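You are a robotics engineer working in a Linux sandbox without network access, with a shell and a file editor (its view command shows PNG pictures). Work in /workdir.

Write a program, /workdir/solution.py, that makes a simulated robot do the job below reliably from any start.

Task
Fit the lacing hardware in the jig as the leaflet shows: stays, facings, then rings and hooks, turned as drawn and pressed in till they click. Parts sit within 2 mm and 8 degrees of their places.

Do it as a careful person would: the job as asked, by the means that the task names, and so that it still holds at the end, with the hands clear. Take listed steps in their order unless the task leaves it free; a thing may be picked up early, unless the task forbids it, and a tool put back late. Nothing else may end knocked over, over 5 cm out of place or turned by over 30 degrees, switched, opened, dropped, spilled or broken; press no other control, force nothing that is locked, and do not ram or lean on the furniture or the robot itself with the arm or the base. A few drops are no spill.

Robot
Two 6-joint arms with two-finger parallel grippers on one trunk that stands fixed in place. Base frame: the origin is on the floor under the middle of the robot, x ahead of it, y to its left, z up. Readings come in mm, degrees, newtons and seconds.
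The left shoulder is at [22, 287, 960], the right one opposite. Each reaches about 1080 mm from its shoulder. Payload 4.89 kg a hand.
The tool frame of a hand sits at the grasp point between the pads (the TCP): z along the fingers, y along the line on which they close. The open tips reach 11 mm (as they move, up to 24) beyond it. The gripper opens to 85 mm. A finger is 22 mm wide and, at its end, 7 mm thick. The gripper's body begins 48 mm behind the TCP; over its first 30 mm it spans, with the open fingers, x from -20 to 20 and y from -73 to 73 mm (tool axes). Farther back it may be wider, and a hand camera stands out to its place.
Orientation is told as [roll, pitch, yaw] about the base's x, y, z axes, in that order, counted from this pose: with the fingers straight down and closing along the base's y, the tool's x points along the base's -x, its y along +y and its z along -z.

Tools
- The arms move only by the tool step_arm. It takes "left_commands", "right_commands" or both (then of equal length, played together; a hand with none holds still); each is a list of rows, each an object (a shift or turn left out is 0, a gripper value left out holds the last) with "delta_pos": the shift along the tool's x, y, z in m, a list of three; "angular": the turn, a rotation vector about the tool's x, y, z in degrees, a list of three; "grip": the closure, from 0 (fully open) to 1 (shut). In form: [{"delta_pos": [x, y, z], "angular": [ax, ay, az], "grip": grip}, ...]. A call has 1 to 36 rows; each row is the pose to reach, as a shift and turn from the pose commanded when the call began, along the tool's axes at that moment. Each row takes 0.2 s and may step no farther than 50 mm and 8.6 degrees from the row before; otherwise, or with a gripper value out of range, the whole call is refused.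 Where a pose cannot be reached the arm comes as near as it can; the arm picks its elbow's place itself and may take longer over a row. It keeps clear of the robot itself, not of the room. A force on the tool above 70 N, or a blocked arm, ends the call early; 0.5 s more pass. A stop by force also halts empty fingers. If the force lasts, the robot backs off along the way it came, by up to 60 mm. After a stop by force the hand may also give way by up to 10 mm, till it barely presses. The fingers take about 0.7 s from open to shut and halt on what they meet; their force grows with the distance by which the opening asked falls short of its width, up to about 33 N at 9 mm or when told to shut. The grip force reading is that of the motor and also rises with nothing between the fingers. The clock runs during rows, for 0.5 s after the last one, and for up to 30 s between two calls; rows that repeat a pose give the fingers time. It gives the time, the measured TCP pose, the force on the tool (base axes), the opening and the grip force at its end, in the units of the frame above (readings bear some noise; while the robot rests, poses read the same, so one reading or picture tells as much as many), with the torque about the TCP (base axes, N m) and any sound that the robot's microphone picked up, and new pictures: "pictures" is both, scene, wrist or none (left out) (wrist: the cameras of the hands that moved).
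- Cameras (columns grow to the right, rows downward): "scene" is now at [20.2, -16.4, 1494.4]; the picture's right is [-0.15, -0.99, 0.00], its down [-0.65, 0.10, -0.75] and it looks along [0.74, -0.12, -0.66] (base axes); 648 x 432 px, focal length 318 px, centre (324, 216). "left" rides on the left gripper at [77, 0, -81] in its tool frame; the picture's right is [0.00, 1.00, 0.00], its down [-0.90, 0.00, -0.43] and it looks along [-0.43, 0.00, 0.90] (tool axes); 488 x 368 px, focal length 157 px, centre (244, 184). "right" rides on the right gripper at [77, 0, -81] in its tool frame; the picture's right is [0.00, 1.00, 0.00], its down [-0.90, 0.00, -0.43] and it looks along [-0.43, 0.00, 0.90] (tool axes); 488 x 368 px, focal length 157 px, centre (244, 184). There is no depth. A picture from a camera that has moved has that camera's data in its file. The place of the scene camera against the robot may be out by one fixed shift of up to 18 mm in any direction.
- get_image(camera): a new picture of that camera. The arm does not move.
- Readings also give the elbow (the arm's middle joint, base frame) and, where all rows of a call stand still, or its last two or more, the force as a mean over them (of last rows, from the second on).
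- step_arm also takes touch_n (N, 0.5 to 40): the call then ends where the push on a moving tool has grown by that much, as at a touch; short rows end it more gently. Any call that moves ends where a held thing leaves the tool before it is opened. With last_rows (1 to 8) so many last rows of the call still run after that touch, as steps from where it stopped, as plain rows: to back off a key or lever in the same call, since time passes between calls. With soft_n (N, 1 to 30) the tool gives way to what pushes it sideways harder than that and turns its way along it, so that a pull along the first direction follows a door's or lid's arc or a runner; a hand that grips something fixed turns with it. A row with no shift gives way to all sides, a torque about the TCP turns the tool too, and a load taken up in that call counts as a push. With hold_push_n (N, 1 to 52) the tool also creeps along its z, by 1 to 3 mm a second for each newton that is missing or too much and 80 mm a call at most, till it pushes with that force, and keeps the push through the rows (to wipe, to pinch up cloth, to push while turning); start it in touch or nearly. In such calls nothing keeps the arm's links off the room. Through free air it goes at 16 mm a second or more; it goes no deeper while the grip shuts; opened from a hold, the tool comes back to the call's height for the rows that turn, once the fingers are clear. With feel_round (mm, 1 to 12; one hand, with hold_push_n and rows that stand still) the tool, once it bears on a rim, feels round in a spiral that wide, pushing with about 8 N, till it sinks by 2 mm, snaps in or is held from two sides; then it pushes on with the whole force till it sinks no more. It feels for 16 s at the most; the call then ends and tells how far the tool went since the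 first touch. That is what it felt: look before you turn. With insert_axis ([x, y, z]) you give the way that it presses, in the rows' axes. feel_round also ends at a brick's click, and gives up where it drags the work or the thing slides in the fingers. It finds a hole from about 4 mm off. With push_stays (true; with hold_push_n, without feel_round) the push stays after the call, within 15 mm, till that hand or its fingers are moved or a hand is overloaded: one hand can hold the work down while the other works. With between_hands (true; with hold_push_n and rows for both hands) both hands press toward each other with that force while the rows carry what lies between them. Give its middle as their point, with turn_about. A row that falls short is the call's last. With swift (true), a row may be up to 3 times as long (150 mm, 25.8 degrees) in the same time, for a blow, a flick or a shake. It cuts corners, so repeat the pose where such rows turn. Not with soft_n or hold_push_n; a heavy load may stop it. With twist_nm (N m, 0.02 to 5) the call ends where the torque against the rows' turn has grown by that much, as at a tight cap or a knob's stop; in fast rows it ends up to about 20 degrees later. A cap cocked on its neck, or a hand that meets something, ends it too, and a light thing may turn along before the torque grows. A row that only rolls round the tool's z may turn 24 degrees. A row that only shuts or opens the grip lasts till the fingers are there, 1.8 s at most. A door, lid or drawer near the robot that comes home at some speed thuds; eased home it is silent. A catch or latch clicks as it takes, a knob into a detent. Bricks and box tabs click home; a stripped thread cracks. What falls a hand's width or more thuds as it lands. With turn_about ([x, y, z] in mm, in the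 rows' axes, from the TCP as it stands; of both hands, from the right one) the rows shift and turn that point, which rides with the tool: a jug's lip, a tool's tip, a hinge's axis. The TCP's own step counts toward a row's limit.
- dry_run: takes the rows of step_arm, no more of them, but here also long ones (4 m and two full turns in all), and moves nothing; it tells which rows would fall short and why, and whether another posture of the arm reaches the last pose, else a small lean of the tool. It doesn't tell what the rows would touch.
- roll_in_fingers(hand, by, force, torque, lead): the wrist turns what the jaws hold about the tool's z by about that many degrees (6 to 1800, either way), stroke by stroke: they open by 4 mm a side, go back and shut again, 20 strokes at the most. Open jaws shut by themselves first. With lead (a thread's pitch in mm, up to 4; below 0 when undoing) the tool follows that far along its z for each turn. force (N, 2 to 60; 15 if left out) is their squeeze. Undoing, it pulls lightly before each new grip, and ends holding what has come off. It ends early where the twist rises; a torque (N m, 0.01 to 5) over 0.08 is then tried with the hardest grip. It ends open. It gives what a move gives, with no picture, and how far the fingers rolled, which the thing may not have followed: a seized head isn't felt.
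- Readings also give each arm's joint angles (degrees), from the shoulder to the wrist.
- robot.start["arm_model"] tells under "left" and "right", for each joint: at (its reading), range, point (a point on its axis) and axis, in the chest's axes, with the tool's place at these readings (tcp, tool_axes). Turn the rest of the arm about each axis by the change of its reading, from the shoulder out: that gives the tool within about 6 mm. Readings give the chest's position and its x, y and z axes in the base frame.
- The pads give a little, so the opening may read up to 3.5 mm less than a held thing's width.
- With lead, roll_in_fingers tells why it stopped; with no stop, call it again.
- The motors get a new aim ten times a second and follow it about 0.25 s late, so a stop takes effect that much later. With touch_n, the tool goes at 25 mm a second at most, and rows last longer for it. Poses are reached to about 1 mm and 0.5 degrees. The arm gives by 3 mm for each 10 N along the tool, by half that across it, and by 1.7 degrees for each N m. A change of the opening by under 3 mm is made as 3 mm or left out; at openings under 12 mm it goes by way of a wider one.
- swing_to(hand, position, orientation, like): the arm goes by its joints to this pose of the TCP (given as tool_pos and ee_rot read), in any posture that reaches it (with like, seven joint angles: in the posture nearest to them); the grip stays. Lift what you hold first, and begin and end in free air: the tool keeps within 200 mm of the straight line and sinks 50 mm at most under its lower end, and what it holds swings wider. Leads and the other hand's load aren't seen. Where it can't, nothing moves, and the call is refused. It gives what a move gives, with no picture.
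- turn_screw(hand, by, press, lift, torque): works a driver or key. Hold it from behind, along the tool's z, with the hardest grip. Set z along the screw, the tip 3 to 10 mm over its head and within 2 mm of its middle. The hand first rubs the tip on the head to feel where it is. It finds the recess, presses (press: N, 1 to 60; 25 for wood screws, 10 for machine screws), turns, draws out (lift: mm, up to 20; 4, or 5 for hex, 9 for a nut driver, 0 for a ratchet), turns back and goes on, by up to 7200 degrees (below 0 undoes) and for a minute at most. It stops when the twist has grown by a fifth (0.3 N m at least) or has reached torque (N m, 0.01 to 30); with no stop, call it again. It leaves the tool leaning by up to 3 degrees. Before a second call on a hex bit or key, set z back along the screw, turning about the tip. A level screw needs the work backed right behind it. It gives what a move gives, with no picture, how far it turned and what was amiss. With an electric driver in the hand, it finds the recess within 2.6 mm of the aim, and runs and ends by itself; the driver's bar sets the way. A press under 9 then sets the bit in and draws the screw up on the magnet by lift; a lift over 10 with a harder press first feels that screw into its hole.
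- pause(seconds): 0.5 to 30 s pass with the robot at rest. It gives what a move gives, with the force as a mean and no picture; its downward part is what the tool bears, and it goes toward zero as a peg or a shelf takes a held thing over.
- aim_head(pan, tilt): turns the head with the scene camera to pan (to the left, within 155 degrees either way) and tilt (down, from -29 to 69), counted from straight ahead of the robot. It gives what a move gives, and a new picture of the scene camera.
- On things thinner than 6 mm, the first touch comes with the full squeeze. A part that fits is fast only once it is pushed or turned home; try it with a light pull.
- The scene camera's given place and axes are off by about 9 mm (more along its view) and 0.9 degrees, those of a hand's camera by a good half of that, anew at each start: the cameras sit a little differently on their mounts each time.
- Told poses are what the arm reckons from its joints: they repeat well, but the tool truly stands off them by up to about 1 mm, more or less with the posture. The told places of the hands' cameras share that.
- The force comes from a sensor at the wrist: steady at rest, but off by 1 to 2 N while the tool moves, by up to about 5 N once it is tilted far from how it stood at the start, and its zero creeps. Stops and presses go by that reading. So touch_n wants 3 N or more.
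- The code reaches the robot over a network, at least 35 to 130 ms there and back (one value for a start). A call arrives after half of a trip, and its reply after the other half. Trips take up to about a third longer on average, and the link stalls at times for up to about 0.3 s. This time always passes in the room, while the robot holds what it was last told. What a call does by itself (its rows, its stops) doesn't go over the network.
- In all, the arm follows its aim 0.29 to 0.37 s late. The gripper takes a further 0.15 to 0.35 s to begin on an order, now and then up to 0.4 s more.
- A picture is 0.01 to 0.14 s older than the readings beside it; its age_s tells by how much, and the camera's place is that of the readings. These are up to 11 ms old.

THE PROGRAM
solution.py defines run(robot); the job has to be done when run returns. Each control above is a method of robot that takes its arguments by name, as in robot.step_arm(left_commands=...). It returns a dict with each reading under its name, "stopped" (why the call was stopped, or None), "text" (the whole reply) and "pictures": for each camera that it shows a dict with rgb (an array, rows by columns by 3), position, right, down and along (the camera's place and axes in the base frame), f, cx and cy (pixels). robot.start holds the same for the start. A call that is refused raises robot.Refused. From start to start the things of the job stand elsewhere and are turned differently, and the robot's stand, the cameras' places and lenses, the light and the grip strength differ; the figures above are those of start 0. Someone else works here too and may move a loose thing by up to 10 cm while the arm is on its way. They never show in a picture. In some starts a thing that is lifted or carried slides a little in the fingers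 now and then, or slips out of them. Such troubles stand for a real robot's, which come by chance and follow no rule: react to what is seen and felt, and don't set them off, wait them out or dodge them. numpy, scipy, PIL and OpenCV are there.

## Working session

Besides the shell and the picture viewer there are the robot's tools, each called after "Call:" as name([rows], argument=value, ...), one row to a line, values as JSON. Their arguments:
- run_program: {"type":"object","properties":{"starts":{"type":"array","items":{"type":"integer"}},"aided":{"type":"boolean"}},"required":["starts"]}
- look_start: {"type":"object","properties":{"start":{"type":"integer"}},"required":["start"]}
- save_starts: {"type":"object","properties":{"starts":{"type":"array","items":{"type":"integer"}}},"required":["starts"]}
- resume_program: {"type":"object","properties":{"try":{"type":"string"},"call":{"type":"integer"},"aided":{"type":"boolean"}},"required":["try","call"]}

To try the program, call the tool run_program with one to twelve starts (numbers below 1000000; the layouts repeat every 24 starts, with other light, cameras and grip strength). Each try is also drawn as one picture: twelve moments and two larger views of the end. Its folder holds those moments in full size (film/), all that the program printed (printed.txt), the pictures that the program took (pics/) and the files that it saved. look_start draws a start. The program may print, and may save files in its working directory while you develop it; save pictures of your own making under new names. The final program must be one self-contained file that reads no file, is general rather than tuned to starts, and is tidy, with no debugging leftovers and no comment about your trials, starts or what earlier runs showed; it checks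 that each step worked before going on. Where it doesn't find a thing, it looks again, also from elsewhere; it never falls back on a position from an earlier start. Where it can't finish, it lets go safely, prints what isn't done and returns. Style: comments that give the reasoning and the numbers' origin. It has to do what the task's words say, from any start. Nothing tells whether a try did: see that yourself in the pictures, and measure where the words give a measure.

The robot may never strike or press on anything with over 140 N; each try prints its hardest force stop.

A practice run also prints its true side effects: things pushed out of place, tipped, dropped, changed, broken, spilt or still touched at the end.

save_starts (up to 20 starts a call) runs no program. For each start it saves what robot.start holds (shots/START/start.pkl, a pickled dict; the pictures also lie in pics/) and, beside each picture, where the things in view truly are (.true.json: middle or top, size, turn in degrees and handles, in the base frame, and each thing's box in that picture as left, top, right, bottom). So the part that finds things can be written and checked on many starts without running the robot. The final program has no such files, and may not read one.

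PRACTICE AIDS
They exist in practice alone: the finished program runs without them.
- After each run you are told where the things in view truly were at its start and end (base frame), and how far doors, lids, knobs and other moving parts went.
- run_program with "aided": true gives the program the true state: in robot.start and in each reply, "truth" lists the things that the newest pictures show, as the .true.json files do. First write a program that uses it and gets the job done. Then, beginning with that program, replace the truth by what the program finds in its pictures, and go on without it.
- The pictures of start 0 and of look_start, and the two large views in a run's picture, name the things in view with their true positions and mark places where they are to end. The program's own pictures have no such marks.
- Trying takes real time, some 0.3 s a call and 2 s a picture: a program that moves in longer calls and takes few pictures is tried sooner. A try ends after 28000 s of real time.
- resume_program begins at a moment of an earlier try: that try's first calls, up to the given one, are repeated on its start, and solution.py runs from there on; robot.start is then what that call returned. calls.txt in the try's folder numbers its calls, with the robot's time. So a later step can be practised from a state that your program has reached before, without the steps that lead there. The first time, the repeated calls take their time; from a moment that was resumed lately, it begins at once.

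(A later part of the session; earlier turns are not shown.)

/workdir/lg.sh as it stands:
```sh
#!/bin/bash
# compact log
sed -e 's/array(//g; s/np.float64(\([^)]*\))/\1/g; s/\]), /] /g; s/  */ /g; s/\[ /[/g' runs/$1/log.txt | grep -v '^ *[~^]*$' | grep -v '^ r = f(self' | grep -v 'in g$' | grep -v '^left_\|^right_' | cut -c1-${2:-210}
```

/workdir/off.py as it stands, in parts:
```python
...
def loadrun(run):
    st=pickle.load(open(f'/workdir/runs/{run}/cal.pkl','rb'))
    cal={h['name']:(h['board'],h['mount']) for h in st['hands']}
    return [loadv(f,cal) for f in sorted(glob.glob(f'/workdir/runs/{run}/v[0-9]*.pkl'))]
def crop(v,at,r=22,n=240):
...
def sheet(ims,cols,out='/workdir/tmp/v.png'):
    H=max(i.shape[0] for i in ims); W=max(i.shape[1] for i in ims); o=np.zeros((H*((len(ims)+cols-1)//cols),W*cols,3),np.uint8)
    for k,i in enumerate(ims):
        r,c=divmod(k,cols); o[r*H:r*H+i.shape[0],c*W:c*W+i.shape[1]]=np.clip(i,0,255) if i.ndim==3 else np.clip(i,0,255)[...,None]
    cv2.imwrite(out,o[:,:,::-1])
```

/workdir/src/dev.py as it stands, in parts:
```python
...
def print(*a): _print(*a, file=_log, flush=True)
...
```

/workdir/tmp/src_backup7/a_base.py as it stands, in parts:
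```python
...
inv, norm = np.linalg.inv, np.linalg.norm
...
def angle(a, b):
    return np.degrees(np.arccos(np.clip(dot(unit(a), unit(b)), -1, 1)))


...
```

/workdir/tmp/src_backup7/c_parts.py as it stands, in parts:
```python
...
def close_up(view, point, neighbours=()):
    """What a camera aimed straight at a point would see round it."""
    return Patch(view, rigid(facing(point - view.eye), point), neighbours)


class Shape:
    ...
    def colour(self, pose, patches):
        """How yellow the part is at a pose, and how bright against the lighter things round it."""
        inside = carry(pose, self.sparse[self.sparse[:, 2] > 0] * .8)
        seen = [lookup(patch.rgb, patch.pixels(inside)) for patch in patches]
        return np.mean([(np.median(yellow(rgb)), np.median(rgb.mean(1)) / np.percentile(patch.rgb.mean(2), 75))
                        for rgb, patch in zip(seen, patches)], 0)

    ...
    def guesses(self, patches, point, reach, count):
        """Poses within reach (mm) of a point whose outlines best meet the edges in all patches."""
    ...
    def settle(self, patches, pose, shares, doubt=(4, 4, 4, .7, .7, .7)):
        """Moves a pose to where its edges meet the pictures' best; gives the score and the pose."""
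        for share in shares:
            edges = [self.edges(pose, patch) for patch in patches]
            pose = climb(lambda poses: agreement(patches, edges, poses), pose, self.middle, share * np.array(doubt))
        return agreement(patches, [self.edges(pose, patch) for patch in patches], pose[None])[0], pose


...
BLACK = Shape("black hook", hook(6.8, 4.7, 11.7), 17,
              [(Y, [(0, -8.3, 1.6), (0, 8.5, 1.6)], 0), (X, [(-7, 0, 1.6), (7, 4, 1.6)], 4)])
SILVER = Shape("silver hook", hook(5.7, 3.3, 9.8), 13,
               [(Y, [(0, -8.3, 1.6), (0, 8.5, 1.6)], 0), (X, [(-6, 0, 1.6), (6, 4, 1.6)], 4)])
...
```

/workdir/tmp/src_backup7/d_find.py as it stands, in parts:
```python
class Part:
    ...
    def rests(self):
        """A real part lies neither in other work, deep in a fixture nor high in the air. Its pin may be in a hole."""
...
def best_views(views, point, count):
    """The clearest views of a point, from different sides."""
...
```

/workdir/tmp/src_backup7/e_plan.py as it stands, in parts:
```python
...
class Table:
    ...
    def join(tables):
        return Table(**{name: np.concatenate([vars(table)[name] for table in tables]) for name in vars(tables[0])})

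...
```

```bash
cd /workdir; ./lg.sh 029_start28 230 | awk '/SEAT 0/{p=1} p' | head -48
```

```text
[389 v65 c114] SEAT 0 ring
[403 v67 c117] inspect [-66. -272.5 18.2] -> rin [-65.7 -272.8 18.2] yaw -89 t0 HOLE (2, 2.03) [('bra', [-64.1, -272.7, 18. ] -90.0, 0)]
[403 v67 c117] DO fit_part right pick 0 width 11.8 kind 0 cost 27.1 opening 19.8 lean 0
[416 v67 c122] took 11.9 at [-0.1 -0.1 -0.1] ask 6.3 N 18.3
[423 v67 c123] hover rin [25.2 84.5 43.9] yaw 90 t0 [('bra', [24.7, 84.3, 42.8] 90.0, 1)]
[437 v67 c126] press (26,) 4 [36.9 82.1 53.9] F [-0.8, 0.6, 1.7] w 11.9 it sank and bears again, {'first touch': [0.0, -2.1, -2.7], 'heard': 'snap'}
[437 v67 c126] let go [36.9 82.1 53.9] F [-0.8, 0.6, 1.7] w 11.9 it sank and bears again, {'first touch': [0.0, -2.1, -2.7], 'heard': 'snap'}
[440 v67 c128] SEAT 1 ring
MISS right [-66.3 -118.2 69.8] [-68. -117.2 73.8] [-0.6 1. 0.4] [618.9 100. 62.5 -157. ] [3.1, 41.7, 0.0, 81.0, 99.2, 61.7, -158.2]
[448 v69 c131] inspect [-20.7 -164.9 18.2] -> rin [-20.7 -164.9 18.2] yaw -90 t0 HOLE (2, 1.72) [('bra', [-19.1, -164.7, 17.9] -90.0, 0)]
[448 v69 c131] DO fit_part right pick 0 width 11.8 kind 0 cost 27.1 opening 19.8 lean 0
[463 v69 c136] took 11.9 at [0.2 -0.2 0. ] ask 6.3 N 17.8
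[468 v69 c137] hover rin [-24.2 84.4 44.1] yaw -90 t0 [('bra', [-22.3, 85.3, 43.8] -90.0, 0)]
[474 v69 c140] press (22,) [-35.8 84.3 53.4] F [-4.8, -3.7, 20.2] w 11.9 
[491 v69 c141] press (26,) 4 [-34.6 82.7 53.9] F [-15.1, -0.1, 8.9] w 11.9 {'first touch': [1.2, -1.8, 0.4]}
[491 v69 c141] let go [-34.6 82.7 53.9] F [-15.1, -0.1, 8.9] w 11.9 {'first touch': [1.2, -1.8, 0.4]}
MISS right [-34.9 82.8 54.1] [-34.6 82.7 53.9] [1.8 -0.3 1.7] [693.8 115.5 90. 27.6] [26.9, 51.1, 0.0, 64.9, 116.6, 88.2, 25.3]
MISS right [-30. 80.4 72.4] [-34.6 82.7 75.9] [0.1 0.7 0.1] [697.2 113.2 90. 27.6] [27.2, 50.5, 0.0, 63.2, 114.5, 90.2, 27.3]
[503 v71 c147] inspect [-24.2 84. 28.2] -> rin [-23.8 82.1 31.1] yaw -104 t6 (2, 1.26) [('bra', [-22.3, 82.3, 29.8] -102.0, 0)]
[503 v71 c147] DO shift_part right pick 6 width 11.8 kind 0 cost 24.4 opening 19.8 pitch 0 lean 0.9 sink 7.9 aimed 1 hole 10
[518 v71 c152] took 11.9 at [0. 0.2 -0. ] ask 8.6 N 11.7
[524 v71 c153] hover rin [21.9 -241.8 36.7] yaw -135 t1 [('bra', [22.9, -241.7, 36. ] -134.0, 1)]
[526 v71 c154] let go [13.7 -233.1 49.7] F [0.1, 0.2, 0.8] w 11.9 the force on the tool ch 
[547 v74 c160] inspect [22.7 -241.7 19.4] -> None (3, 0) []
[572 v80 c166] ROUND [0. 0. 0. 0. 0. 0.] 15 rin [-112.7 -39. 5.1] yaw -61 t62
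[584 v82 c168] inspect [87.2 -305.3 7.5] -> rin [84.9 -305.5 8. ] yaw 5 t6 (2, 1.43) [('bra', [85.9, -305.7, 8. ] 5.0, 7)]
[584 v82 c168] DO shift_part right pick 1 width 11.8 kind 0 cost 25.6 opening 19.8 pitch -5 lean 0.6 sink 6.6 aimed 1 hole 10
[599 v82 c173] took 11.9 at [-0.1 0.1 0.1] ask 6.3 N 17.9
[602 v82 c174] hover rin [16.5 -230.6 36.9] yaw 15 t1 [('bra', [0.9, -228.7, 32. ] -78.0, 7), ('bra', [16.9, -229.7, 36.9] 14.0, 1)]
[604 v82 c175] let go [20. -243.8 53. ] F [0.4, -0.5, 1.5] w 11.9 the force on the tool ch 
[615 v84 c179] inspect [16.2 -230.4 20.6] -> rin [16.3 -230.2 18.2] yaw 18 t0 HOLE (2, 1.4) [('bra', [16.9, -229.7, 17.9] 18.0, 0)]
[615 v84 c179] DO fit_part right pick 0 width 11.8 kind 0 cost 27.1 opening 19.8 lean 0
[629 v84 c184] took 11.9 at [0.2 0. -0. ] ask 6.3 N 18.1
[644 v84 c186] hover rin [-23.8 83.8 44.4] yaw -90 t0 [('bra', [-23.3, 84.3, 44.8] -91.0, 1)]
[650 v84 c189] press (22,) [-35.7 84.1 51.9] F [-4.6, -3.5, 20.6] w 11.9 
[666 v84 c190] press (26,) 4 [-36.9 83.4 49.3] F [0.4, -0.5, 1.8] w 11.9 it sank and bears again, {'first touch': [-1.2, -0.6, -2.8]}
[666 v84 c190] let go [-36.9 83.4 49.3] F [0.4, -0.5, 1.8] w 11.9 it sank and bears again, {'first touch': [-1.2, -0.6, -2.8]}
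MISS right [-36.2 82.7 49.2] [-36.9 83.4 49.3] [-0.1 -4.6 -2.5] [692.2 116. 90. -152.5] [28.2, 50.3, 0.0, 68.4, 122.8, 92.2, -149.5]
[685 v90 c199] ROUND [-0. 0. -0.2 1. 0. 0. ] 16 rin [-11. -227.1 34.9] yaw -19 t9
[697 v92 c201] inspect [-24.2 84. 28.2] -> rin [-22.8 83.2 26.4] yaw -94 t10 (2, 1.6) [('bra', [-22. , 83.4, 25.8] -92.0, 10)]
[697 v92 c201] DO shift_part right pick 0 width 17.2 kind 3 cost 82.5 opening 25.2 pitch 10 lean 2.6 sink 8.9 aimed 1 hole 2
trying again: something slipped out of the right hand
[715 v92 c206] let go [-10.7 83. 66. ] F [0.9, -0.6, -0.4] w 11.6 the held thing left the 
[734 v98 c214] ROUND [0. 0. 0. 0. 0. 0.] 16 rin [-22.8 83.2 26.4] yaw -94 t10
[748 v101 c217] inspect [-22.8 83.2 26.4] -> None (3, 0) [('bra', [-27. , 87.4, 29.8] -102.0, 58)]
[773 v107 c223] ROUND [0. 0. 0. 0. 0. 0.] 15 rin [-11. -227.1 34.9] yaw -19 t9
[788 v109 c225] inspect [-11. -227.1 34.9] -> rin [-10.9 -227.3 35.1] yaw -19 t7 (2, 1.53) [('bra', [-10. , -226.7, 35. ] -19.0, 9)]
[788 v109 c225] DO shift_part right pick 9 width 11.8 kind 0 cost 36.2 opening 19.8 pitch 0 lean 2.8 sink 6.4 aimed 1 hole 10
```

```bash
cd /workdir; ./lg.sh 029_start29 230 | awk '/^\[(7[5-9][0-9]|8[0-7][0-9]) /{p=1} p' | head -24; ./lg.sh 029_start29 900 | grep SURVEY | head -2; ./lg.sh 029_start29 230 | grep -n 'v109\|v11[0-9] '; echo; python3 st.py 029_start31 | tail -60
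```

```text
[758 v82 c236] took 28.7 at [-0.2 -0. 0.1] ask 25.5 N 10.3
[761 v82 c237] hover rin [-23.1 -243. 36.2] yaw -150 t0 [('bra', [-22.2, -243.2, 36. ] -152.0, 3)]
[765 v82 c238] let go [-12.3 -236.1 41.7] F [1.0, -0.8, 2.7] w 28.7 
[779 v84 c242] inspect [-23.6 -242.9 21.8] -> rin [-24.8 -243. 18.2] yaw -155 t0 HOLE (2, 1.78) [('bra', [-24.2, -243.2, 18. ] -154.0, 0)]
[779 v84 c242] DO fit_part right pick 0 width 11.8 kind 0 cost 27.1 opening 19.8 lean 0
[794 v84 c247] took 11.9 at [-0.1 0. 0.1] ask 6.3 N 20.9
[800 v84 c248] hover rin [24.9 35.7 45. ] yaw 90 t0 [('bra', [24.3, 35.7, 45. ] 91.0, 0)]
[806 v84 c251] press (22,) [37.1 35.8 53.6] F [-4.9, -2.7, 20.0] w 11.9 {'heard': 'snap'}
[806 v84 c251] let go [37.1 35.8 53.6] F [-4.9, -2.7, 20.0] w 11.9 {'heard': 'snap'}
[811 v84 c254] SEAT 5 ring
[822 v86 c256] inspect [-107. -0.8 4.9] -> rin [-106.8 -0.4 5.2] yaw -47 t61 (2, 1.66) [('bra', [-106.8, -0.1, 5.1] -41.0, 60)]
[822 v86 c256] DO shift_part right pick 0 width 25.7 kind 3 cost 148.7 opening 33.7 pitch 5 lean 56.9 sink 0.7 aimed 0 hole 5
trying again: something slipped out of the right hand
[839 v86 c262] let go [-112.4 0.8 26.2] F [-0.2, -0.9, 1.1] w 19.1 the held thing left the 
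[859 v92 c270] ROUND [0. 0. 0. 0. 0. 0.] 16 rin [-106.8 -0.4 5.2] yaw -47 t61
[873 v94 c273] inspect [-123.8 -159.7 8.1] -> rin [-123.5 -159.4 8.2] yaw -3 t176 (2, 1.7) [('bra', [-124.1, -160. , 8.1] -4.0, 180)]
[873 v94 c273] DO shift_part right pick 38 width 11.8 kind 0 cost 109.9 opening 16.3 pitch 60 lean 78.5 sink -15.8 aimed 0 hole 6
[898 v94 c279] took 11.9 at [0. -0.1 -0.1] ask 8.6 N 13.3
[903 v94 c280] hover rin [-26.9 -237.5 39.8] yaw 60 t78 [('bra', [-26.2, -238.2, 39. ] 60.0, 82)]
[906 v94 c281] let go [-9.6 -247.8 45.3] F [1.2, -0.1, 1.5] w 11.9 the force on the tool ch 
[923 v97 c286] inspect [-27. -237. 30.8] -> rin [-17.3 -240.2 22.9] yaw 60 t34 (3, 1.25) [('bra', [-18.2, -240.2, 23. ] 61.0, 34)]
[923 v97 c286] DO shift_part right pick 34 width 11.8 kind 0 cost 29.1 opening 19.8 pitch 0 lean 0.4 sink 8 aimed 1 hole 6
[936 v97 c291] took 11.9 at [0.1 0. -0.1] ask 8.6 N 14.0
[938 v97 c292] hover rin [-33. -233.7 36.6] yaw 60 t0 [('bra', [-33.2, -234.2, 37. ] 61.0, 2)]
[174 v38 c42] SURVEY 16 rin [-65.8 -272.7 18.2] yaw -90 t0 HOLE; rin [-112.1 -213.1 3.6] yaw 13 t38; rin [-107. -0.8 4.9] yaw -46 t63; rin [-114.6 -298.7 4.8] yaw -165 t62; sil [63.6 -165.2 19.4] yaw -89 t0 HOLE; rin [119.5 -240.7 4.9] yaw -89 t62; bla [12.2 -314.4 8.1] yaw -162 t89; rin [115.7 -81.5 5.2] yaw -65 t62; rin [-123.8 -159.7 8.1] yaw -3 t173; sil [121.6 -132.5 6.9] yaw 54 t51; sil [122.3 3.5 6.5] yaw 59 t109; sil [16.6 -137.9 14.4] yaw 35 t109; rin [-71.2 -336.1 8.5] yaw -84 t174; sil [114.5 -293.6 6. ] yaw 157 t109; sil [130.7 -182.9 8.9] yaw -64 t112; bla [-110.3 -68.9 6.8] yaw -157 t52
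[1407 v167 c414] SURVEY 15 bla [12.3 -314.7 8.2] yaw -162 t91; bla [-112. -69.6 6.8] yaw -158 t54; sil [63.1 -165. 19.4] yaw -90 t0 HOLE; sil [15.9 -138.1 14.6] yaw 23 t109; sil [130.6 -183.3 6.5] yaw -30 t109; sil [121.6 3.9 6.4] yaw 67 t106; sil [121.1 -132.3 6.8] yaw 56 t51; sil [114.6 -293.2 5. ] yaw -168 t104
138:[1132 v109 c352] inspect [-106.8 -0.4 5.2] -> None (3, 0) []
139:[1154 v115 c358] ROUND [0. -0. 0.2 -1. 0.1 -0. ] 15 bla [-111.1 -69.1 6.8] yaw -156 t52

530 v80 rin@-21,-165,18 t0H fit_part r 0 l0/11.9
568 v82 rin@-66,-237,18 t0H fit_part r 0 l0/11.9
611 v84 rin@-66,-273,18 t0H fit_part r 0 l0/11.9
647 v86 rin@-108,-65,5 t60 r k3 15>15 l60 c171 w23.5/8.4
692 v89 rin@15,-194,25 t83 r k1 3>-80 l3A c54 w28.7/28.4
731 v91 rin@-67,-158,23 t53 r k1 8>60 l0A c47 w28.7/28.7
766 v93 rin@-26,-194,18 t0H fit_part r 0 l0/11.9
806 v95 rin@118,-6,5 t60 r k1 15>-75 l0A c51 w28.7/28.7
841 v97 rin@-70,-158,18 t0H fit_part r 0 l0/11.9 feel
901 v99 rin@25,12,30 t3 PRESSED 30 True
922 v101 rin@-120,-221,9 t177 r k0 23>60 l96 c118 w11.8/11.9
968 v104 none@-27,-201,32
986 round [] 16 rin [-52.1 -186.6 27.7] yaw 58 t158
998 v112 rin@-52,-186,28 t160 r k0 60>60 l80 c105 w11.8/11.9
1034 v115 rin@-19,-205,23 t34 r k0 34>0 l1A c29 w11.8/11.9
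1073 v117 rin@-33,-197,18 t0H fit_part r 0 l0/11.9
1113 v119 bla@-97,-10,15 t100 r k0 0>15 l85 c113 w16.8/17.1
1157 v121 bla@-28,-201,26 t101 r k0 9>-80 l14A c49 w16.8/17.1
1201 v123 bla@-72,-166,20 t0H fit_part r 0 l0/16.8
1360 v154 none@-138,-188,6
1381 v157 none@208,-208,6
1412 v160 none@210,136,6
1428 v163 none@-72,-114,19
1446 v166 none@-136,-54,6
1463 v169 none@0,92,34
1484 v173 none@-74,116,19
1509 v176 none@200,-274,6
1530 v179 none@-80,-122,14
1530 SURVEY 16
1641 v202 none@-82,-40,14
1655 v205 none@172,0,6
1668 v208 none@104,38,6
1690 v211 none@-92,-290,25
1703 v214 none@-98,-40,14
1720 v217 none@72,-116,19
1736 v220 none@210,-252,6
1752 v223 none@-72,-58,19
1774 v226 none@204,-194,6
1796 v229 none@72,116,19
1816 v232 none@-96,-296,14
1837 v235 none@-100,50,6
1837 SURVEY 17
1970 v266 none@-138,-198,6
1983 v269 none@-72,60,19
2000 v272 none@-136,-316,6
2016 v275 none@98,56,14
2031 v278 none@162,-2,6
2050 v281 none@-94,-148,14
2067 v284 none@104,-134,6
2080 v287 none@-78,120,19
2097 v290 none@94,-292,14
2113 v293 none@172,16,6
2128 v296 none@-2,-98,34
2144 v299 none@-2,-74,34
2163 v302 none@-98,178,14
2181 v305 none@-100,-304,6
2202 v308 none@-138,-186,6
2202 SURVEY 16
 !<run_path>.Trouble: no black hook could be found and fitted
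 !END fitted 9 laid 4 sim 2202 real 2408 cpu 458 mem 284
```

```bash
cd /workdir; ./lg.sh 029_start28 200 | head -36 | cut -c1-200; cat off.py; sed -n 120,150p runs/029_start28/calls.txt | cut -c1-250
```

```text
left [-0. 0. 0.1 731.9 -19.9 759.9] [0.4 0. -0.2 0.5 -3.3 1.3]
right [0. -0. -0. 731.2 -20.3 760.1] [-0. 0. -0.1 1. 4.4 1.4]
[177 v38 c42] inspect [-124. 4. 6.] -> bla [-128.3 6.3 6.5] yaw 124 t100 (2, 1.29) [('bla', [-127.2, 7.2, 6.9] 109.0, 102)]
[189 v41 c45] inspect [-122. -44. 6.] -> rin [-112.7 -39. 5.1] yaw -61 t62 (3, 1.77) [('bra', [-112.2, -38.8, 4.9] -58.0, 60)]
[189 v41 c45] SURVEY 16 rin [-66. -272.5 18.2] yaw -89 t0 HOLE; rin [-20.7 -164.9 18.2] yaw -90 t0 HOLE; rin [87.2 -305.3 7.5] yaw 6 t4; rin [-125.7 -197.4 4.3] yaw 101 t60; rin [123.2 -66. 5.2] yaw -
[196 v43 c47] strip near stay [0. 0. -0.] [8.2 241.6 -8. 8. 241.6 -8. ] [(-90.0, 0)]
[196 v43 c47] DO carry_strip left pick 0 width 27.6 opening 37.5 cost 4.3
[218 v43 c53] took 27.2 at [-0.1 -0.3 0.1] ask 0 N 29.1
[219 v44 c54] held [-0.1 0. -0. -0.2 -0.1 0.6]
[227 v45 c57] held [0.1 -0. 0. 0.1 -0.1 0.1]
[236 v45 c59] let go [-32.9 43.9 48.2] F [0.3, 0.5, -0.3] w 27.2 
[245 v47 c63] strip near stay [0. -0.4 -0.1] [-0.1 -0.3 0.7 -0.3 -0.3 0.6] [(-90.0, 0)]
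[252 v49 c65] strip far stay [0. 0. -0.] [-7.5 242. -8. -7.6 242. -8. ] [(90.0, 0)]
[252 v49 c65] DO carry_strip left pick 0 width 27.6 opening 37.5 cost 4.3
[266 v49 c70] took 27.2 at [-0. 0. -0.2] ask 0 N 28.8
[267 v50 c71] held [-0.1 -0. 0. -0.1 -0.2 0.5]
[275 v51 c74] held [0.3 0. 0. 0. -0. -0. ]
[284 v51 c76] let go [33. 44.3 48.3] F [-1.0, -0.3, -0.2] w 27.2 
[293 v53 c80] strip far stay [0. -0.2 -0. ] [0.4 0.2 0.6 0.4 0.2 0.6] [(90.0, 0)]
[300 v55 c82] strip near facing [0. 0. 0.] [-40.7 242.1 -10. -40.6 242.1 -10. ] [(-90.0, 0)]
[300 v55 c82] DO carry_strip left pick 0 width 27.6 opening 37.5 cost 4.3
[315 v55 c87] took 27.2 at [-0.1 -0.2 0.1] ask 0 N 29.5
[316 v56 c88] held [-0.1 -0. -0. -0.1 -0.2 0.2]
[323 v57 c91] held [0.2 -0. -0. -0. 0. -0.2]
[332 v57 c93] let go [-32.5 44.2 49.2] F [-0.5, 0.4, -0.1] w 27.2 
[342 v59 c97] strip near facing [-0.1 0.6 0.2] [-0.1 -0.3 0.4 0.5 -0.3 0.6] [(-90.0, 0)]
[349 v61 c99] strip far facing [0. 0. -0.1] [41.5 241.8 -10. 41.3 241.8 -10. ] [(90.0, 0)]
[349 v61 c99] DO carry_strip left pick 0 width 27.6 opening 37.5 cost 4.3
[362 v61 c104] took 27.2 at [0.1 -0. 0. ] ask 0 N 29.3
[363 v62 c105] held [-0.6 -0. 0. -0.1 0.1 -0.2]
[370 v63 c108] held [0.9 -0. 0.1 0.1 -0. -0.2]
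[380 v63 c110] let go [32.9 43.7 49.6] F [0.1, 0.3, 0.0] w 27.2 
[389 v65 c114] strip far facing [0.1 -0.9 -0.1] [0.4 -0.4 0.4 -0. -0.4 0.3] [(90.0, 0)]
[389 v65 c114] SEAT 0 ring
[403 v67 c117] inspect [-66. -272.5 18.2] -> rin [-65.7 -272.8 18.2] yaw -89 t0 HOLE (2, 2.03) [('bra', [-64.1, -272.7, 18. ] -90.0, 0)]
[403 v67 c117] DO fit_part right pick 0 width 11.8 kind 0 cost 27.1 opening 19.8 lean 0
import pickle,glob,sys,time
for _f in sorted(glob.glob('/workdir/src/[a-x]_*.py')): exec(compile(open(_f).read(),_f,'exec'))
np.set_printoptions(precision=2, suppress=True, linewidth=200)
def loadv(f,cal=None):
    d=pickle.load(open(f,'rb')); d['rgb']=cv2.imdecode(d['png'],1)
    r=d['read']; h=d['hand']; roll,pitch,yaw=r[h+'_ee_rot']
    base=shift(r[h+'_tool_pos'])@turn(Z*yaw)@turn(Y*pitch)@turn(X*roll)@DOWN
    B,M=(d['board'],d['mount']) if cal is None else cal[h]
    v=View(d,inv(B)@base@M,inv(B)@base); v.d=d; v.base=base; v.hand=h; v.tag=d['tag']; v.n=int(f[-7:-4]); v.B=B; v.M=M
    return v
def loadrun(run):
    st=pickle.load(open(f'/workdir/runs/{run}/cal.pkl','rb'))
    cal={h['name']:(h['board'],h['mount']) for h in st['hands']}
    return [loadv(f,cal) for f in sorted(glob.glob(f'/workdir/runs/{run}/v[0-9]*.pkl'))]
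def crop(v,at,r=22,n=240):
    w=unit(at-v.eye); a=unit(np.cross(w,Z)+1e-6*X); b=np.cross(w,a); s=np.linspace(-r,r,n)
    P=at+s[None,:,None]*a+s[:,None,None]*b
    uv=v.pixels(P).astype(np.float32)
    im=cv2.remap(v.rgb,uv,None,cv2.INTER_CUBIC)
    def to(pts):
        d=pts-v.eye; q=d*(((at-v.eye)@w)/(d@w))[...,None]+v.eye-at
        return np.stack([q@a,q@b],-1)*(n-1)/(2*r)+(n-1)/2
    return im,to
def sheet(ims,cols,out='/workdir/tmp/v.png'):
    H=max(i.shape[0] for i in ims); W=max(i.shape[1] for i in ims); o=np.zeros((H*((len(ims)+cols-1)//cols),W*cols,3),np.uint8)
    for k,i in enumerate(ims):
        r,c=divmod(k,cols); o[r*H:r*H+i.shape[0],c*W:c*W+i.shape[1]]=np.clip(i,0,255) if i.ndim==3 else np.clip(i,0,255)[...,None]
    cv2.imwrite(out,o[:,:,::-1])
120 413.1 s step_arm
121 414.5 s step_arm
122 415.9 s step_arm
123 423.0 s step_arm
124 426.6 s step_arm
125 427.6 s step_arm
126 436.8 s step_arm
127 438.2 s step_arm
128 439.8 s step_arm
129 443.8 s step_arm
130 444.9 s step_arm
131 448.5 s step_arm
132 454.3 s step_arm
133 455.9 s step_arm
134 459.9 s step_arm
135 461.2 s step_arm
136 462.6 s step_arm
137 467.9 s step_arm
138 471.5 s step_arm
139 472.5 s step_arm
140 474.1 s step_arm
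141 491.1 s step_arm
142 493.3 s step_arm
143 494.3 s step_arm
144 495.9 s step_arm
145 496.9 s step_arm
146 500.2 s step_arm
147 503.3 s step_arm
148 509.5 s step_arm
149 510.9 s step_arm
150 514.9 s step_arm
```

```bash
cd /workdir; cat > tmp/s5.py <<'E'
import re,glob,collections,numpy as np,sys
tot=collections.defaultdict(collections.Counter)
for f in sorted(glob.glob('/workdir/runs/0*/log.txt')):
    n=int(f.split('/')[-2][:3])
    if n<int(sys.argv[1]): continue
    L=[re.sub(r' +',' ',re.sub(r'array\(|np.float64','',l)).replace('[ ','[') for l in open(f)]
    last=None
    for i,l in enumerate(L):
        if ' inspect ' in l and '-> None' not in l: last=l.split('-> ')[1][:48]
        if ' DO fit_part' in l and last:
            w=l.split(' DO ')[1].split(); d=dict(zip(w[2::2],w[3::2]))
            j=i+1
            while j<len(L) and ' DO ' not in L[j] and ' inspect ' not in L[j]: j+=1
            blk=L[i:j]; pr=[b for b in blk if '] press' in b]
            if not pr: continue
            r='+'.join(('feel' if '(26,)' in b else 'press')+('!' if 'snap' in b else '') for b in pr)
            tot[(last[:3],d['width'])][r]+=1
            if r!='press!' and n>=int(sys.argv[2]) and not (n==29 and 'start28' in f and i>60):
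                print(f.split('/')[-2],last[:3],d['width'],'lean',d['lean'],w[1],r)
                for b in blk:
                    if 'hover' in b or '] press' in b: print('    ',b.strip()[:170])
for k in sorted(tot,key=str): print(k,dict(tot[k]))
E
python3 tmp/s5.py 26 26
```

```text
026_start25 bla 16.8 lean 0 right feel!
     [1546 v155 c474] hover bla [-31.5 -11.8 46.8] yaw -90 t0 []
     [1553 v155 c476] press (26,) 4 [-30.5 -10.8 54.6] F [-1.2, -0.6, 3.3] w 16.8 it sank and bears again, {'first touch': [1.1, 1.0, -8.6], 'heard': 'snap'}
026_start25 sil 16.8 lean 0 right feel!
     [1642 v159 c500] hover sil [32.2 -36.2 45.3] yaw 90 t0 [('sil', [33.9, -35.4, 45. ]), 90.0, 2)]
     [1654 v159 c502] press (26,) 4 [30.4 -37.8 55.8] F [-0.8, 0.8, 1.0] w 14.0 it sank and bears again, {'first touch': [-1.6, -1.7, -1.0], 'heard': 'snap'}
026_start26 sil 16.8 lean 0 right feel!
     [1245 v106 c385] hover sil [-32.4 -36.3 45.3] yaw -90 t0 [('sil', [-33.4, -37.2, 43.6]), -90.0, 4)]
     [1256 v106 c387] press (26,) 4 [-28.6 -34.2 55.4] F [0.6, -0.6, 1.5] w 13.9 it sank and bears again, {'first touch': [2.7, 1.8, -1.0], 'heard': 'snap'}
026_start28 rin 28.7 lean 0 right feel!
     [852 v92 c260] hover rin [-23.9 36.1 44.5] yaw -90 t0 [('bra', [-25.6, 37.2, 41.7]), -89.0, 18)]
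     [866 v92 c262] press (26,) 4 [-16.9 34.5 56.5] F [0.2, -0.2, 1.8] w 18.0 it sank and bears again, {'first touch': [6.2, -1.4, -5.8], 'heard': 'snap'}
026_start28 rin 28.7 lean 0 right feel
     [1192 v113 c364] hover rin [-24. 11.8 48.2] yaw -90 t0 [('bra', [-18.5, 5.2, 43.7]), -90.0, 90)]
     [1211 v113 c366] press (26,) 4 [-24.1 11.9 71.7] F [0.5, -4.5, 8.3] w 2.7 {'first touch': [0.1, 0.2, -0.8]}
026_start28 rin 28.7 lean 0 right feel!
     [2192 v197 c670] hover rin [-23.9 11.8 44.9] yaw -90 t0 [('bra', [-22.5, 11.2, 44.7]), -89.0, 0)]
     [2200 v197 c672] press (26,) 4 [-27.2 12.6 53.3] F [0.4, 0.6, 1.4] w 28.9 it sank and bears again, {'first touch': [-3.1, 0.9, -9.1], 'heard': 'snap'}
026_start31 rin 28.7 lean 0 right press+feel
     [417 v67 c123] hover rin [24. 83.6 44.9] yaw 90 t0 [('bra', [20.7, 84.7, 59.9]), 90.0, 58)]
     [422 v67 c125] press (22,) [24.2 83.8 52.9] F [-5.3, -3.0, 20.9] w 14.8
     [439 v67 c126] press (26,) 4 [23.9 84.5 53.2] F [-1.4, -4.2, 9.8] w 14.8 {'first touch': [-0.1, 0.6, 0.2]}
026_start31 rin 28.7 lean 0 right feel
     [518 v72 c150] hover rin [23.4 83.3 45.8] yaw 90 t0 [('bra', [17.7, 83.7, 42.9]), 90.0, 95)]
     [535 v72 c152] press (26,) 4 [14.1 86. 69.8] F [0.5, -3.5, 9.0] w 2.3 {'first touch': [-9.6, 2.2, -0.4]}
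026_start31 rin 28.7 lean 0 right press+feel
     [960 v100 c291] hover rin [-23.6 35.6 44.6] yaw -90 t0 []
     [965 v100 c293] press (22,) [-23.3 36.2 52.9] F [-3.2, -2.5, 20.7] w 14.5
     [982 v100 c294] press (26,) 4 [-23.7 36.9 53.3] F [2.1, -0.2, 8.1] w 14.5 {'first touch': [-0.4, 0.9, 0.3]}
026_start31 bla 16.8 lean 0 right feel
     [1831 v206 c564] hover bla [-30.7 -12.3 46.9] yaw -90 t0 []
     [1850 v206 c566] press (26,) 4 [-25.3 -13.3 64.2] F [3.8, 3.4, 8.5] w 2.9 {'first touch': [4.6, -1.2, -3.1]}
026_start32 rin 28.7 lean 0 left feel!
     [815 v82 c246] hover rin [24.8 36.1 44.1] yaw 90 t0 [('bra', [24.3, 38.1, 45.6]), 92.0, 3)]
     [823 v82 c248] press (26,) 4 [25. 33.5 52.9] F [-0.1, 0.1, 2.2] w 28.8 it sank and bears again, {'first touch': [0.5, -2.4, -8.8], 'heard': 'snap'}
026_start32 rin 28.7 lean 0 left feel!
     [1024 v92 c309] hover rin [24. 12. 44.1] yaw 90 t0 [('bra', [23.3, 14.1, 45.7]), 90.0, 1)]
     [1029 v92 c311] press (26,) 4 [25.3 10.6 52.4] F [-3.2, 0.4, 2.9] w 28.8 it sank and bears again, {'first touch': [1.6, -1.1, -9.1], 'heard': 'snap'}
026_start34 rin 28.7 lean 0 right press+feel
     [540 v70 c169] hover rin [24. 60. 43.9] yaw 90 t0 [('bra', [20.6, 60.1, 60.9]), 90.0, 58)]
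     [545 v70 c171] press (22,) [24. 60.3 52.9] F [-6.7, -2.0, 21.2] w 14.9
     [562 v70 c172] press (26,) 4 [24.2 60.6 53.1] F [4.7, -1.8, 6.8] w 14.9 {'first touch': [0.2, 0.3, 0.2]}
026_start34 rin 28.7 lean 0 right feel
     [832 v87 c268] hover rin [-24. 35.4 43.7] yaw -90 t0 [('bra', [-19.3, 40.1, 46. ]), -90.0, 90)]
     [844 v87 c270] press (26,) 4 [-19.6 32.7 61.1] F [-0.9, 0.5, 1.0] w 7.9 it sank and bears again, {'first touch': [4.3, -2.9, -5.5]}
026_start34 rin 28.7 lean 0 right press+feel!
     [963 v99 c310] hover rin [-23.6 35.9 44. ] yaw -90 t0 [('bra', [-23.3, 36.1, 44. ]), -90.0, 0)]
     [968 v99 c312] press (22,) [-23.4 36.1 54.7] F [-3.1, -1.7, 25.1] w 28.4 {'heard': 'pop, pop'}
     [970 v99 c313] press (26,) 4 [-25.7 36. 55.2] F [-3.2, 1.1, 2.6] w 28.4 it sank and bears again, {'first touch': [-2.0, 0.0, 0.6], 'heard': 'snap, snap, snap'}
026_start35 sil 16.8 lean 0 right feel!
     [1968 v149 c626] hover sil [-39.7 -84.3 45.4] yaw -90 t0 [('sil', [-40. , -84.9, 45.1]), -89.0, 1)]
     [1978 v149 c628] press (26,) 4 [-36.9 -81.2 54.4] F [-0.5, -0.5, 1.8] w 16.8 it sank and bears again, {'first touch': [2.0, 2.5, -1.2], 'heard': 'snap'}
029_start25 rin 11.8 lean 0 left press+feel
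     [515 v81 c154] hover rin [23.9 83.9 44.3] yaw 90 t0 [('bra', [23.1, 84.2, 44.8]), 90.0, 0)]
     [521 v81 c157] press (22,) [36.8 83.7 53. ] F [-4.8, 1.7, 20.5] w 12.0
     [538 v81 c158] press (26,) 4 [35.7 84.5 53.6] F [6.1, -2.3, 6.4] w 12.0 {'first touch': [-1.1, 0.8, 0.2]}
029_start25 rin 11.8 lean 0 left feel!
     [853 v99 c260] hover rin [24.7 35.7 44. ] yaw 90 t0 [('bra', [26.1, 36.2, 43.9]), 91.0, 2)]
     [863 v99 c263] press (26,) 4 [33.9 35.7 53.8] F [-0.4, 0.1, 3.6] w 12.0 it sank and bears again, {'first touch': [-2.8, -0.2, -8.5], 'heard': 'snap'}
029_start25 sil 16.8 lean 0 right feel!
     [2143 v172 c665] hover sil [-39.2 -83.6 45.5] yaw -90 t0 [('sil', [-38.8, -83.3, 46.5]), -92.0, 0)]
     [2150 v172 c668] press (26,) 4 [-38. -83.5 53.8] F [-0.9, -0.5, 3.8] w 17.2 it sank and bears again, {'first touch': [1.2, 0.1, -8.6], 'heard': 'snap'}
029_start27 rin 11.8 lean 0 right feel!
     [969 v109 c313] hover rin [-23.6 35.8 44.4] yaw -90 t0 [('bra', [-23.6, 36.2, 43.6]), -90.0, 0)]
     [982 v109 c316] press (26,) 4 [-35.9 34.6 55.7] F [-0.3, -0.1, -0.3] w 12.0 it sank and bears again, {'first touch': [0.0, -1.7, -1.4], 'heard': 'snap'}
029_start28 rin 11.8 lean 0 right feel!
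     [423 v67 c123] hover rin [25.2 84.5 43.9] yaw 90 t0 [('bra', [24.7, 84.3, 42.8]), 90.0, 1)]
     [437 v67 c126] press (26,) 4 [36.9 82.1 53.9] F [-0.8, 0.6, 1.7] w 11.9 it sank and bears again, {'first touch': [0.0, -2.1, -2.7], 'heard': 'snap'}
029_start28 rin 11.8 lean 0 right press+feel
     [468 v69 c137] hover rin [-24.2 84.4 44.1] yaw -90 t0 [('bra', [-22.3, 85.3, 43.8]), -90.0, 0)]
     [474 v69 c140] press (22,) [-35.8 84.3 53.4] F [-4.8, -3.7, 20.2] w 11.9
     [491 v69 c141] press (26,) 4 [-34.6 82.7 53.9] F [-15.1, -0.1, 8.9] w 11.9 {'first touch': [1.2, -1.8, 0.4]}
029_start31 rin 11.8 lean 0 right feel!
     [465 v76 c132] hover rin [24.5 84.2 44.9] yaw 90 t0 [('bra', [24. , 84.7, 42.8]), 90.0, 1)]
     [479 v76 c135] press (26,) 4 [38.7 83.5 53.9] F [-0.1, 0.0, 2.7] w 11.9 it sank and bears again, {'first touch': [2.2, -0.8, -3.5], 'heard': 'snap'}
029_start31 rin 11.8 lean 0 right press+feel
     [868 v97 c267] hover rin [23.7 11.9 44.1] yaw 90 t0 [('bra', [22.9, 12.7, 44.9]), 90.0, 1)]
     [874 v97 c270] press (22,) [36.4 11.9 53.2] F [-1.2, -1.9, 21.3] w 11.9
     [891 v97 c271] press (26,) 4 [36.5 10.8 53.7] F [-5.8, -0.9, 9.6] w 11.9 {'first touch': [0.0, -1.1, 0.2]}
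029_start35 rin 11.8 lean 0 right feel!
     [801 v93 c262] hover rin [23.6 36.1 44.8] yaw 90 t0 [('bra', [22.3, 36. , 46.2]), 91.0, 1)]
     [809 v93 c265] press (26,) 4 [37.5 36.3 53.7] F [1.5, 1.7, 2.1] w 12.0 it sank and bears again, {'first touch': [2.0, 0.3, -8.7], 'heard': 'snap'}
029_start35 sil 16.8 lean 0 right feel!
     [1799 v151 c584] hover sil [39.1 -84.1 45.5] yaw 90 t0 [('sil', [39.1, -86. , 46.2]), 86.0, 1)]
     [1807 v151 c587] press (26,) 4 [38.4 -82.3 53.6] F [0.2, 0.6, 4.4] w 17.2 it sank and bears again, {'first touch': [-0.7, 1.9, -8.7], 'heard': 'snap'}
('bla', '16.8') {'press!': 25, 'feel!': 1, 'feel': 1}
('rin', '11.8') {'press+feel': 4, 'press!': 56, 'feel!': 5}
('rin', '28.7') {'press!': 59, 'feel!': 4, 'feel': 3, 'press+feel': 3, 'press+feel!': 1}
('sil', '16.8') {'feel!': 5, 'press!': 65}
```

```bash
cd /workdir; ./lg.sh 029_start31 1200 | grep SURVEY | sed 's/; /\n    /g' | grep -v rin; cat > tmp/s6.py <<'E'
import re,glob,collections,numpy as np,sys
rows=[]
for f in sorted(glob.glob('/workdir/runs/0*/log.txt')):
    n=int(f.split('/')[-2][:3])
    if n<17: continue
    L=[re.sub(r' +',' ',re.sub(r'array\(|np.float64','',l)).replace('[ ','[') for l in open(f)]
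    last=None
    for i,l in enumerate(L):
        if ' inspect ' in l and '-> None' not in l: last=l.split('-> ')[1]
        if ' DO shift_part' in l and last and last[:3]==sys.argv[1]:
            w=l.split(' DO ')[1].split(); d=dict(zip(w[2::2],w[3::2]))
            if d['kind']!=('3' if n>=27 else '2'): continue
            j=i+1
            while j<len(L) and ' DO ' not in L[j] and ' inspect ' not in L[j]: j+=1
            blk=L[i:j]
            took=[float(b.split('took ')[1].split()[0]) for b in blk if 'took' in b]; lg=[float(b.split(' w ')[1].split()[0]) for b in blk if 'let go' in b]
            why=[b.strip()[14:44] for b in blk if 'trying' in b]
            m=re.match(r'\w+ \[(.*?)\] yaw (\S+) t(\d+)',last)
            rows.append((float(d['width']),f.split('/')[-2].replace('_start','_'),np.array(m[1].split(),float).round().astype(int).tolist(),m[2],m[3],'p'+d['pick'],'c'+d['cost'],took,lg[:1],why))
for r in sorted(rows): print(*r)
E
python3 tmp/s6.py rin
```

```text
    sil [51. -310.4 6.7] yaw -66 t113
    sil [-92.7 60. 13.8] yaw 21 t110
    sil [113.8 52. 6.5] yaw -120 t106
    sil [-109.9 -294.6 8.5] yaw 155 t110
    sil [110.2 -176.6 5.8] yaw 54 t110
    sil [-41.5 -313.1 12. ] yaw -99 t180
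    sil [111.1 -120. 5.9] yaw -177 t108
    bla [-96.9 -10.6 14.9] yaw 78 t101
[1530 v179 c440] SURVEY 16 sil [-92.9 60.2 14.6] yaw 15 t110
    sil [114. 51.9 5.8] yaw -109 t108
    sil [109.9 -176. 5.5] yaw 40 t110
    sil [110.9 -120.1 5.4] yaw 165 t107
    sil [50.8 -310.4 7.5] yaw -72 t117
    sil [-41.5 -313.3 12. ] yaw -97 t177
    sil [-109.9 -294.8 8.8] yaw 156 t111
[1837 v235 c502] SURVEY 17 sil [115.1 51.4 6.3] yaw -112 t105
    sil [51.1 -310.6 6.2] yaw -55 t112
    sil [-92.7 60.1 14. ] yaw 8 t107
    sil [110.3 -176.6 5.3] yaw 78 t108
    sil [-41.6 -313.3 12. ] yaw -99 t176
    sil [-109.7 -294.8 9.1] yaw 157 t112
    sil [111.4 -119.9 5.6] yaw 170 t109
    sil [78.3 40.5 16. ] yaw -7 t25
[2202 v308 c577] SURVEY 16 sil [50.9 -310.7 7.4] yaw -76 t114
    sil [114.1 51.9 5.5] yaw -120 t109
    sil [-93.1 60.2 14.6] yaw 5 t111
    sil [111.1 -120. 5.2] yaw -156 t107
    sil [110.1 -176.3 5.5] yaw 53 t114
    sil [-41.3 -313.1 11.9] yaw -97 t177
    sil [-109.7 -294.7 9. ] yaw 156 t112
13.3 026_28 [-11, -237, 24] -93 62 p0 c133.9 [13.9] [13.9] []
13.3 026_34 [-120, -212, 6] 99 60 p0 c124.7 [14.5] [14.5] []
13.3 029_27 [-114, -56, 4] 65 52 p0 c150.8 [8.0] [8.0] []
13.3 029_34 [-119, -212, 5] 101 61 p0 c150 [14.5] [14.5] []
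13.5 019_4 [127, -153, 9] -27 103 p30 c115.2 [14.4] [14.4] []
13.7 019_6 [-7, -320, 10] 11 96 p0 c114.6 [14.8] [14.8] []
13.7 026_29 [116, -82, 5] -77 61 p0 c129.6 [13.9] [13.9] []
14.8 029_28 [-41, -234, 25] -95 62 p0 c159.1 [] [22.4] ['the fingers met something on t']
15.8 026_28 [116, -140, 5] 86 60 p0 c136.4 [18.0] [14.3] []
15.9 029_25 [-120, -16, 5] 111 61 p0 c152.7 [14.8] [14.8] []
15.9 029_35 [115, -125, 4] 106 61 p0 c179.6 [18.0] [18.0] []
16.0 018_1 [-121, -17, 5] 110 60 p0 c136.5 [8.1] [8.1] []
16.0 019_1 [-120, -16, 5] 112 60 p0 c137.8 [13.9] [13.9] []
16.0 026_31 [-114, -56, 5] -100 61 p0 c130 [14.8] [14.8] []
16.0 026_32 [118, -284, 5] -100 62 p15 c143.3 [14.1] [14.1] []
16.0 029_29 [116, -82, 5] -73 62 p0 c152.6 [18.2] [18.2] []
16.0 029_32 [118, -284, 5] -101 62 p15 c163 [17.6] [17.6] []
16.1 026_25 [-121, -16, 5] 109 60 p0 c130.3 [14.8] [14.8] []
16.2 029_27 [115, -259, 5] 96 61 p0 c157.1 [14.8] [14.8] []
16.4 019_4 [113, -257, 8] 39 90 p0 c169.4 [8.1] [8.1] []
16.5 029_28 [116, -141, 5] 80 61 p0 c173.9 [8.2] [8.2] []
16.7 026_32 [-72, -309, 8] 8 20 p0 c88.6 [14.7] [14.7] []
16.9 019_6 [-108, -258, 7] -70 15 p0 c67 [17.6] [17.6] []
16.9 026_28 [-21, -198, 21] -63 34 p15 c76.5 [17.3] [17.3] []
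17.0 018_0 [-40, -238, 23] 90 37 p0 c59.4 [17.1] [17.1] []
17.0 019_0 [38, -305, 8] -24 8 p0 c64.7 [] [22.0] ['the fingers met something on t']
17.0 019_1 [-20, -298, 16] 31 6 p0 c64.7 [11.9] [11.9] []
17.0 019_4 [-68, -213, 23] -165 37 p0 c69.2 [17.0] [17.0] []
17.0 026_25 [-20, -298, 16] 31 5 p0 c56.8 [12.0] [12.0] []
17.0 026_35 [-34, -240, 24] 95 40 p0 c63 [17.2] [17.2] []
17.0 029_28 [-76, -231, 18] 36 0 p15 c65 [17.7] [17.7] []
17.1 026_25 [77, -136, 19] -0 145 p0 c135 [17.6] [17.6] []
17.1 026_28 [-63, -196, 23] -62 37 p0 c67.9 [17.3] [17.3] []
17.1 026_28 [-19, -197, 23] -60 39 p0 c72.9 [17.3] [17.3] []
17.1 026_34 [108, -251, 8] 84 14 p30 c74.5 [17.2] [17.2] []
17.2 029_28 [-23, 83, 26] -94 10 p0 c82.5 [] [11.6] ['something slipped out of the r']
17.3 018_0 [109, -274, 7] 96 14 p0 c57.6 [17.5] [11.9] []
17.3 026_28 [-76, -207, 25] -10 165 p0 c144.9 [17.3] [17.3] []
17.3 026_28 [-70, -191, 23] -18 35 p15 c64.2 [17.3] [17.3] []
17.3 026_28 [-70, -190, 22] -18 35 p0 c56.2 [17.3] [17.3] []
19.1 029_32 [-111, -150, 5] 132 61 p15 c172.1 [12.0] [12.0] []
19.3 019_3 [116, -258, 5] 98 60 p0 c138.6 [15.2] [15.2] []
20.1 019_0 [42, -305, 8] -23 6 p0 c66.1 [17.1] [17.1] []
20.6 018_0 [40, -305, 8] -25 11 p0 c70.9 [17.1] [17.1] []
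20.9 019_3 [110, -71, 4] -47 58 p15 c143.8 [9.9] [8.0] []
21.3 029_32 [-115, -147, 5] 85 61 p0 c154 [] [15.7] ['something slipped out of the l']
21.4 026_32 [-115, -147, 5] 79 60 p0 c129.4 [15.2] [15.2] []
21.5 026_35 [111, -123, 5] 65 61 p0 c134.4 [13.7] [13.7] []
21.5 029_35 [112, -123, 5] 67 61 p0 c153.8 [] [16.8] ['something slipped out of the r']
22.2 019_9 [45, -323, 8] -132 177 p0 c153.8 [12.1] [12.1] []
22.2 029_28 [-20, 40, 28] -65 41 p0 c147.9 [12.2] [12.2] []
22.3 029_27 [110, -70, 4] -61 51 p0 c129.4 [14.4] [14.4] []
22.5 019_4 [-113, -39, 5] -66 61 p0 c128.8 [14.8] [14.8] []
22.6 026_29 [120, -241, 5] -88 61 p0 c130.4 [7.9] [7.9] []
22.6 029_28 [-112, -38, 5] -63 61 p0 c185.8 [15.3] [15.3] []
22.6 029_29 [120, -241, 4] -88 61 p0 c152 [13.9] [13.9] []
22.7 026_28 [-113, -39, 4] -60 61 p0 c133 [13.9] [13.9] []
23.3 026_28 [-6, -137, 12] -33 36 p30 c105.7 [14.3] [14.3] []
23.5 029_31 [-108, -65, 5] -129 60 p15 c170.7 [8.4] [8.4] []
25.6 026_29 [-107, 0, 5] -40 61 p0 c127.2 [24.1] [24.1] []
25.7 029_29 [-107, 0, 5] -47 61 p0 c148.7 [] [19.1] ['something slipped out of the r']
26.5 026_29 [-112, -212, 4] 12 38 p15 c88.4 [14.5] [14.5] []
26.6 019_9 [-90, -314, 4] 82 36 p15 c97.7 [14.9] [14.9] []
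26.9 029_28 [-28, -263, 33] -50 56 p30 c94.4 [] [23.1] ['something slipped out of the r']
27.0 026_25 [109, -187, 4] 176 41 p30 c120.6 [19.2] [19.2] []
27.1 029_25 [110, -187, 4] 175 43 p30 c143 [12.0] [12.0] []
27.3 019_6 [-111, 13, 4] -2 50 p45 c104.6 [28.3] [28.0] []
27.4 019_3 [-108, -180, 10] -18 170 p60 c138.5 [28.1] [0.0] ['something slipped out of the r']
27.7 018_0 [112, -153, 5] 31 60 p15 c104.9 [28.0] [28.0] []
27.7 026_28 [-24, -206, 24] -20 64 p60 c64.1 [28.9] [28.9] []
27.7 029_27 [-107, 31, 8] -8 20 p0 c70.2 [27.6] [27.2] []
27.7 029_28 [-124, -196, 5] 103 60 p15 c107.5 [28.9] [28.9] []
27.7 029_28 [-19, -248, 24] 29 61 p0 c94.6 [28.9] [28.9] []
27.8 019_1 [110, -187, 4] 180 31 p30 c83.3 [28.1] [28.1] []
27.8 026_31 [27, -136, 17] -106 177 p30 c150.3 [27.5] [27.5] []
27.8 029_32 [-62, -139, 13] -115 61 p15 c105.3 [28.0] [28.0] []
27.9 018_1 [110, -186, 4] 177 40 p15 c96.5 [] [20.3] ['the fingers shut on 20.3 mm, n']
27.9 026_32 [-62, -139, 13] -110 62 p15 c83 [28.5] [28.5] []
28.0 018_0 [13, -196, 20] 40 16 p0 c42.4 [28.7] [28.7] []
28.0 019_2 [-60, -316, 5] 49 60 p0 c70.8 [28.5] [28.5] []
28.0 026_35 [-115, -128, 5] -122 62 p60 c84.5 [20.4] [20.4] []
28.0 026_35 [-28, -238, 28] -136 106 p15 c69 [28.3] [28.3] []
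28.0 029_26 [-60, -316, 6] 56 61 p0 c93 [28.4] [28.4] []
28.0 029_28 [-69, -279, 22] -138 39 p0 c70.9 [28.9] [28.9] []
28.1 019_6 [51, -319, 9] -69 106 p15 c66.3 [28.3] [28.3] []
28.1 026_26 [-61, -316, 5] 56 60 p0 c71.6 [28.4] [28.4] []
28.1 026_29 [-27, -236, 28] -59 105 p15 c68.6 [28.7] [28.7] []
28.1 026_31 [-26, -200, 28] -42 106 p15 c69.4 [28.4] [28.4] []
28.1 029_35 [-115, -128, 5] -123 61 p60 c103.6 [28.8] [28.3] []
28.2 019_1 [-20, -236, 28] 0 112 p15 c97 [28.7] [28.7] []
28.2 019_3 [-72, -233, 28] -100 106 p15 c70.7 [28.9] [28.9] []
28.2 019_9 [39, -140, 13] 111 60 p0 c71.9 [28.8] [28.8] []
```

```bash
cd /workdir; cat > tmp/b1.py <<'E'
from off import *
V=[v for v in loadrun('029_start31') if v.n<180]
p=np.array([-41.5,-313,11.])
W=[v for v in V if v.n<42]
ch=best_views(W,p,3); print([v.n for v in ch],[norm(v.eye-p) for v in ch])
patches=[close_up(v,p) for v in ch]
ims=[]
for sh in (SILVER,BLACK):
    fits=[sh.settle(patches,g,[1.5,1,.5]) for g in sh.guesses(patches,p,11,6)]
    for s,pose in sorted(fits,key=first)[-3:]:
        print(sh.name,round(s,1),Part(sh,pose).middle,round(angle(pose[:3,2],Z)),sh.colour(pose,patches),Part(sh,pose).rests())
for v in ch: ims.append(crop(v,p,22,300)[0])
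q=np.array([-96.9,-10.6,14.9])
for v in best_views(W,q,3): ims.append(crop(v,q,22,300)[0])
q=np.array([51,-310.4,6.7])
for v in best_views(W,q,3): ims.append(crop(v,q,22,300)[0])
sheet(ims,3)
E
PYTHONPATH=$PYTHONPATH:. python3 tmp/b1.py
```

```text
[30, 36, 29] [np.float64(148.32599635191897), np.float64(167.4419329247592), np.float64(155.44419227209457)]
silver hook 20.8 [ -41.49 -313.5    10.61] 172 [-0.08  0.39] True
silver hook 20.8 [ -41.6  -313.01   12.13] 179 [-0.08  0.39] True
silver hook 21.3 [ -41.5  -313.07   12.13] 179 [-0.08  0.39] True
black hook 24.0 [ -41.59 -313.27   10.21] 173 [-0.08  0.39] True
black hook 24.5 [ -41.54 -313.22   10.21] 177 [-0.08  0.39] True
black hook 24.7 [ -41.48 -313.28   10.28] 177 [-0.08  0.39] True
```

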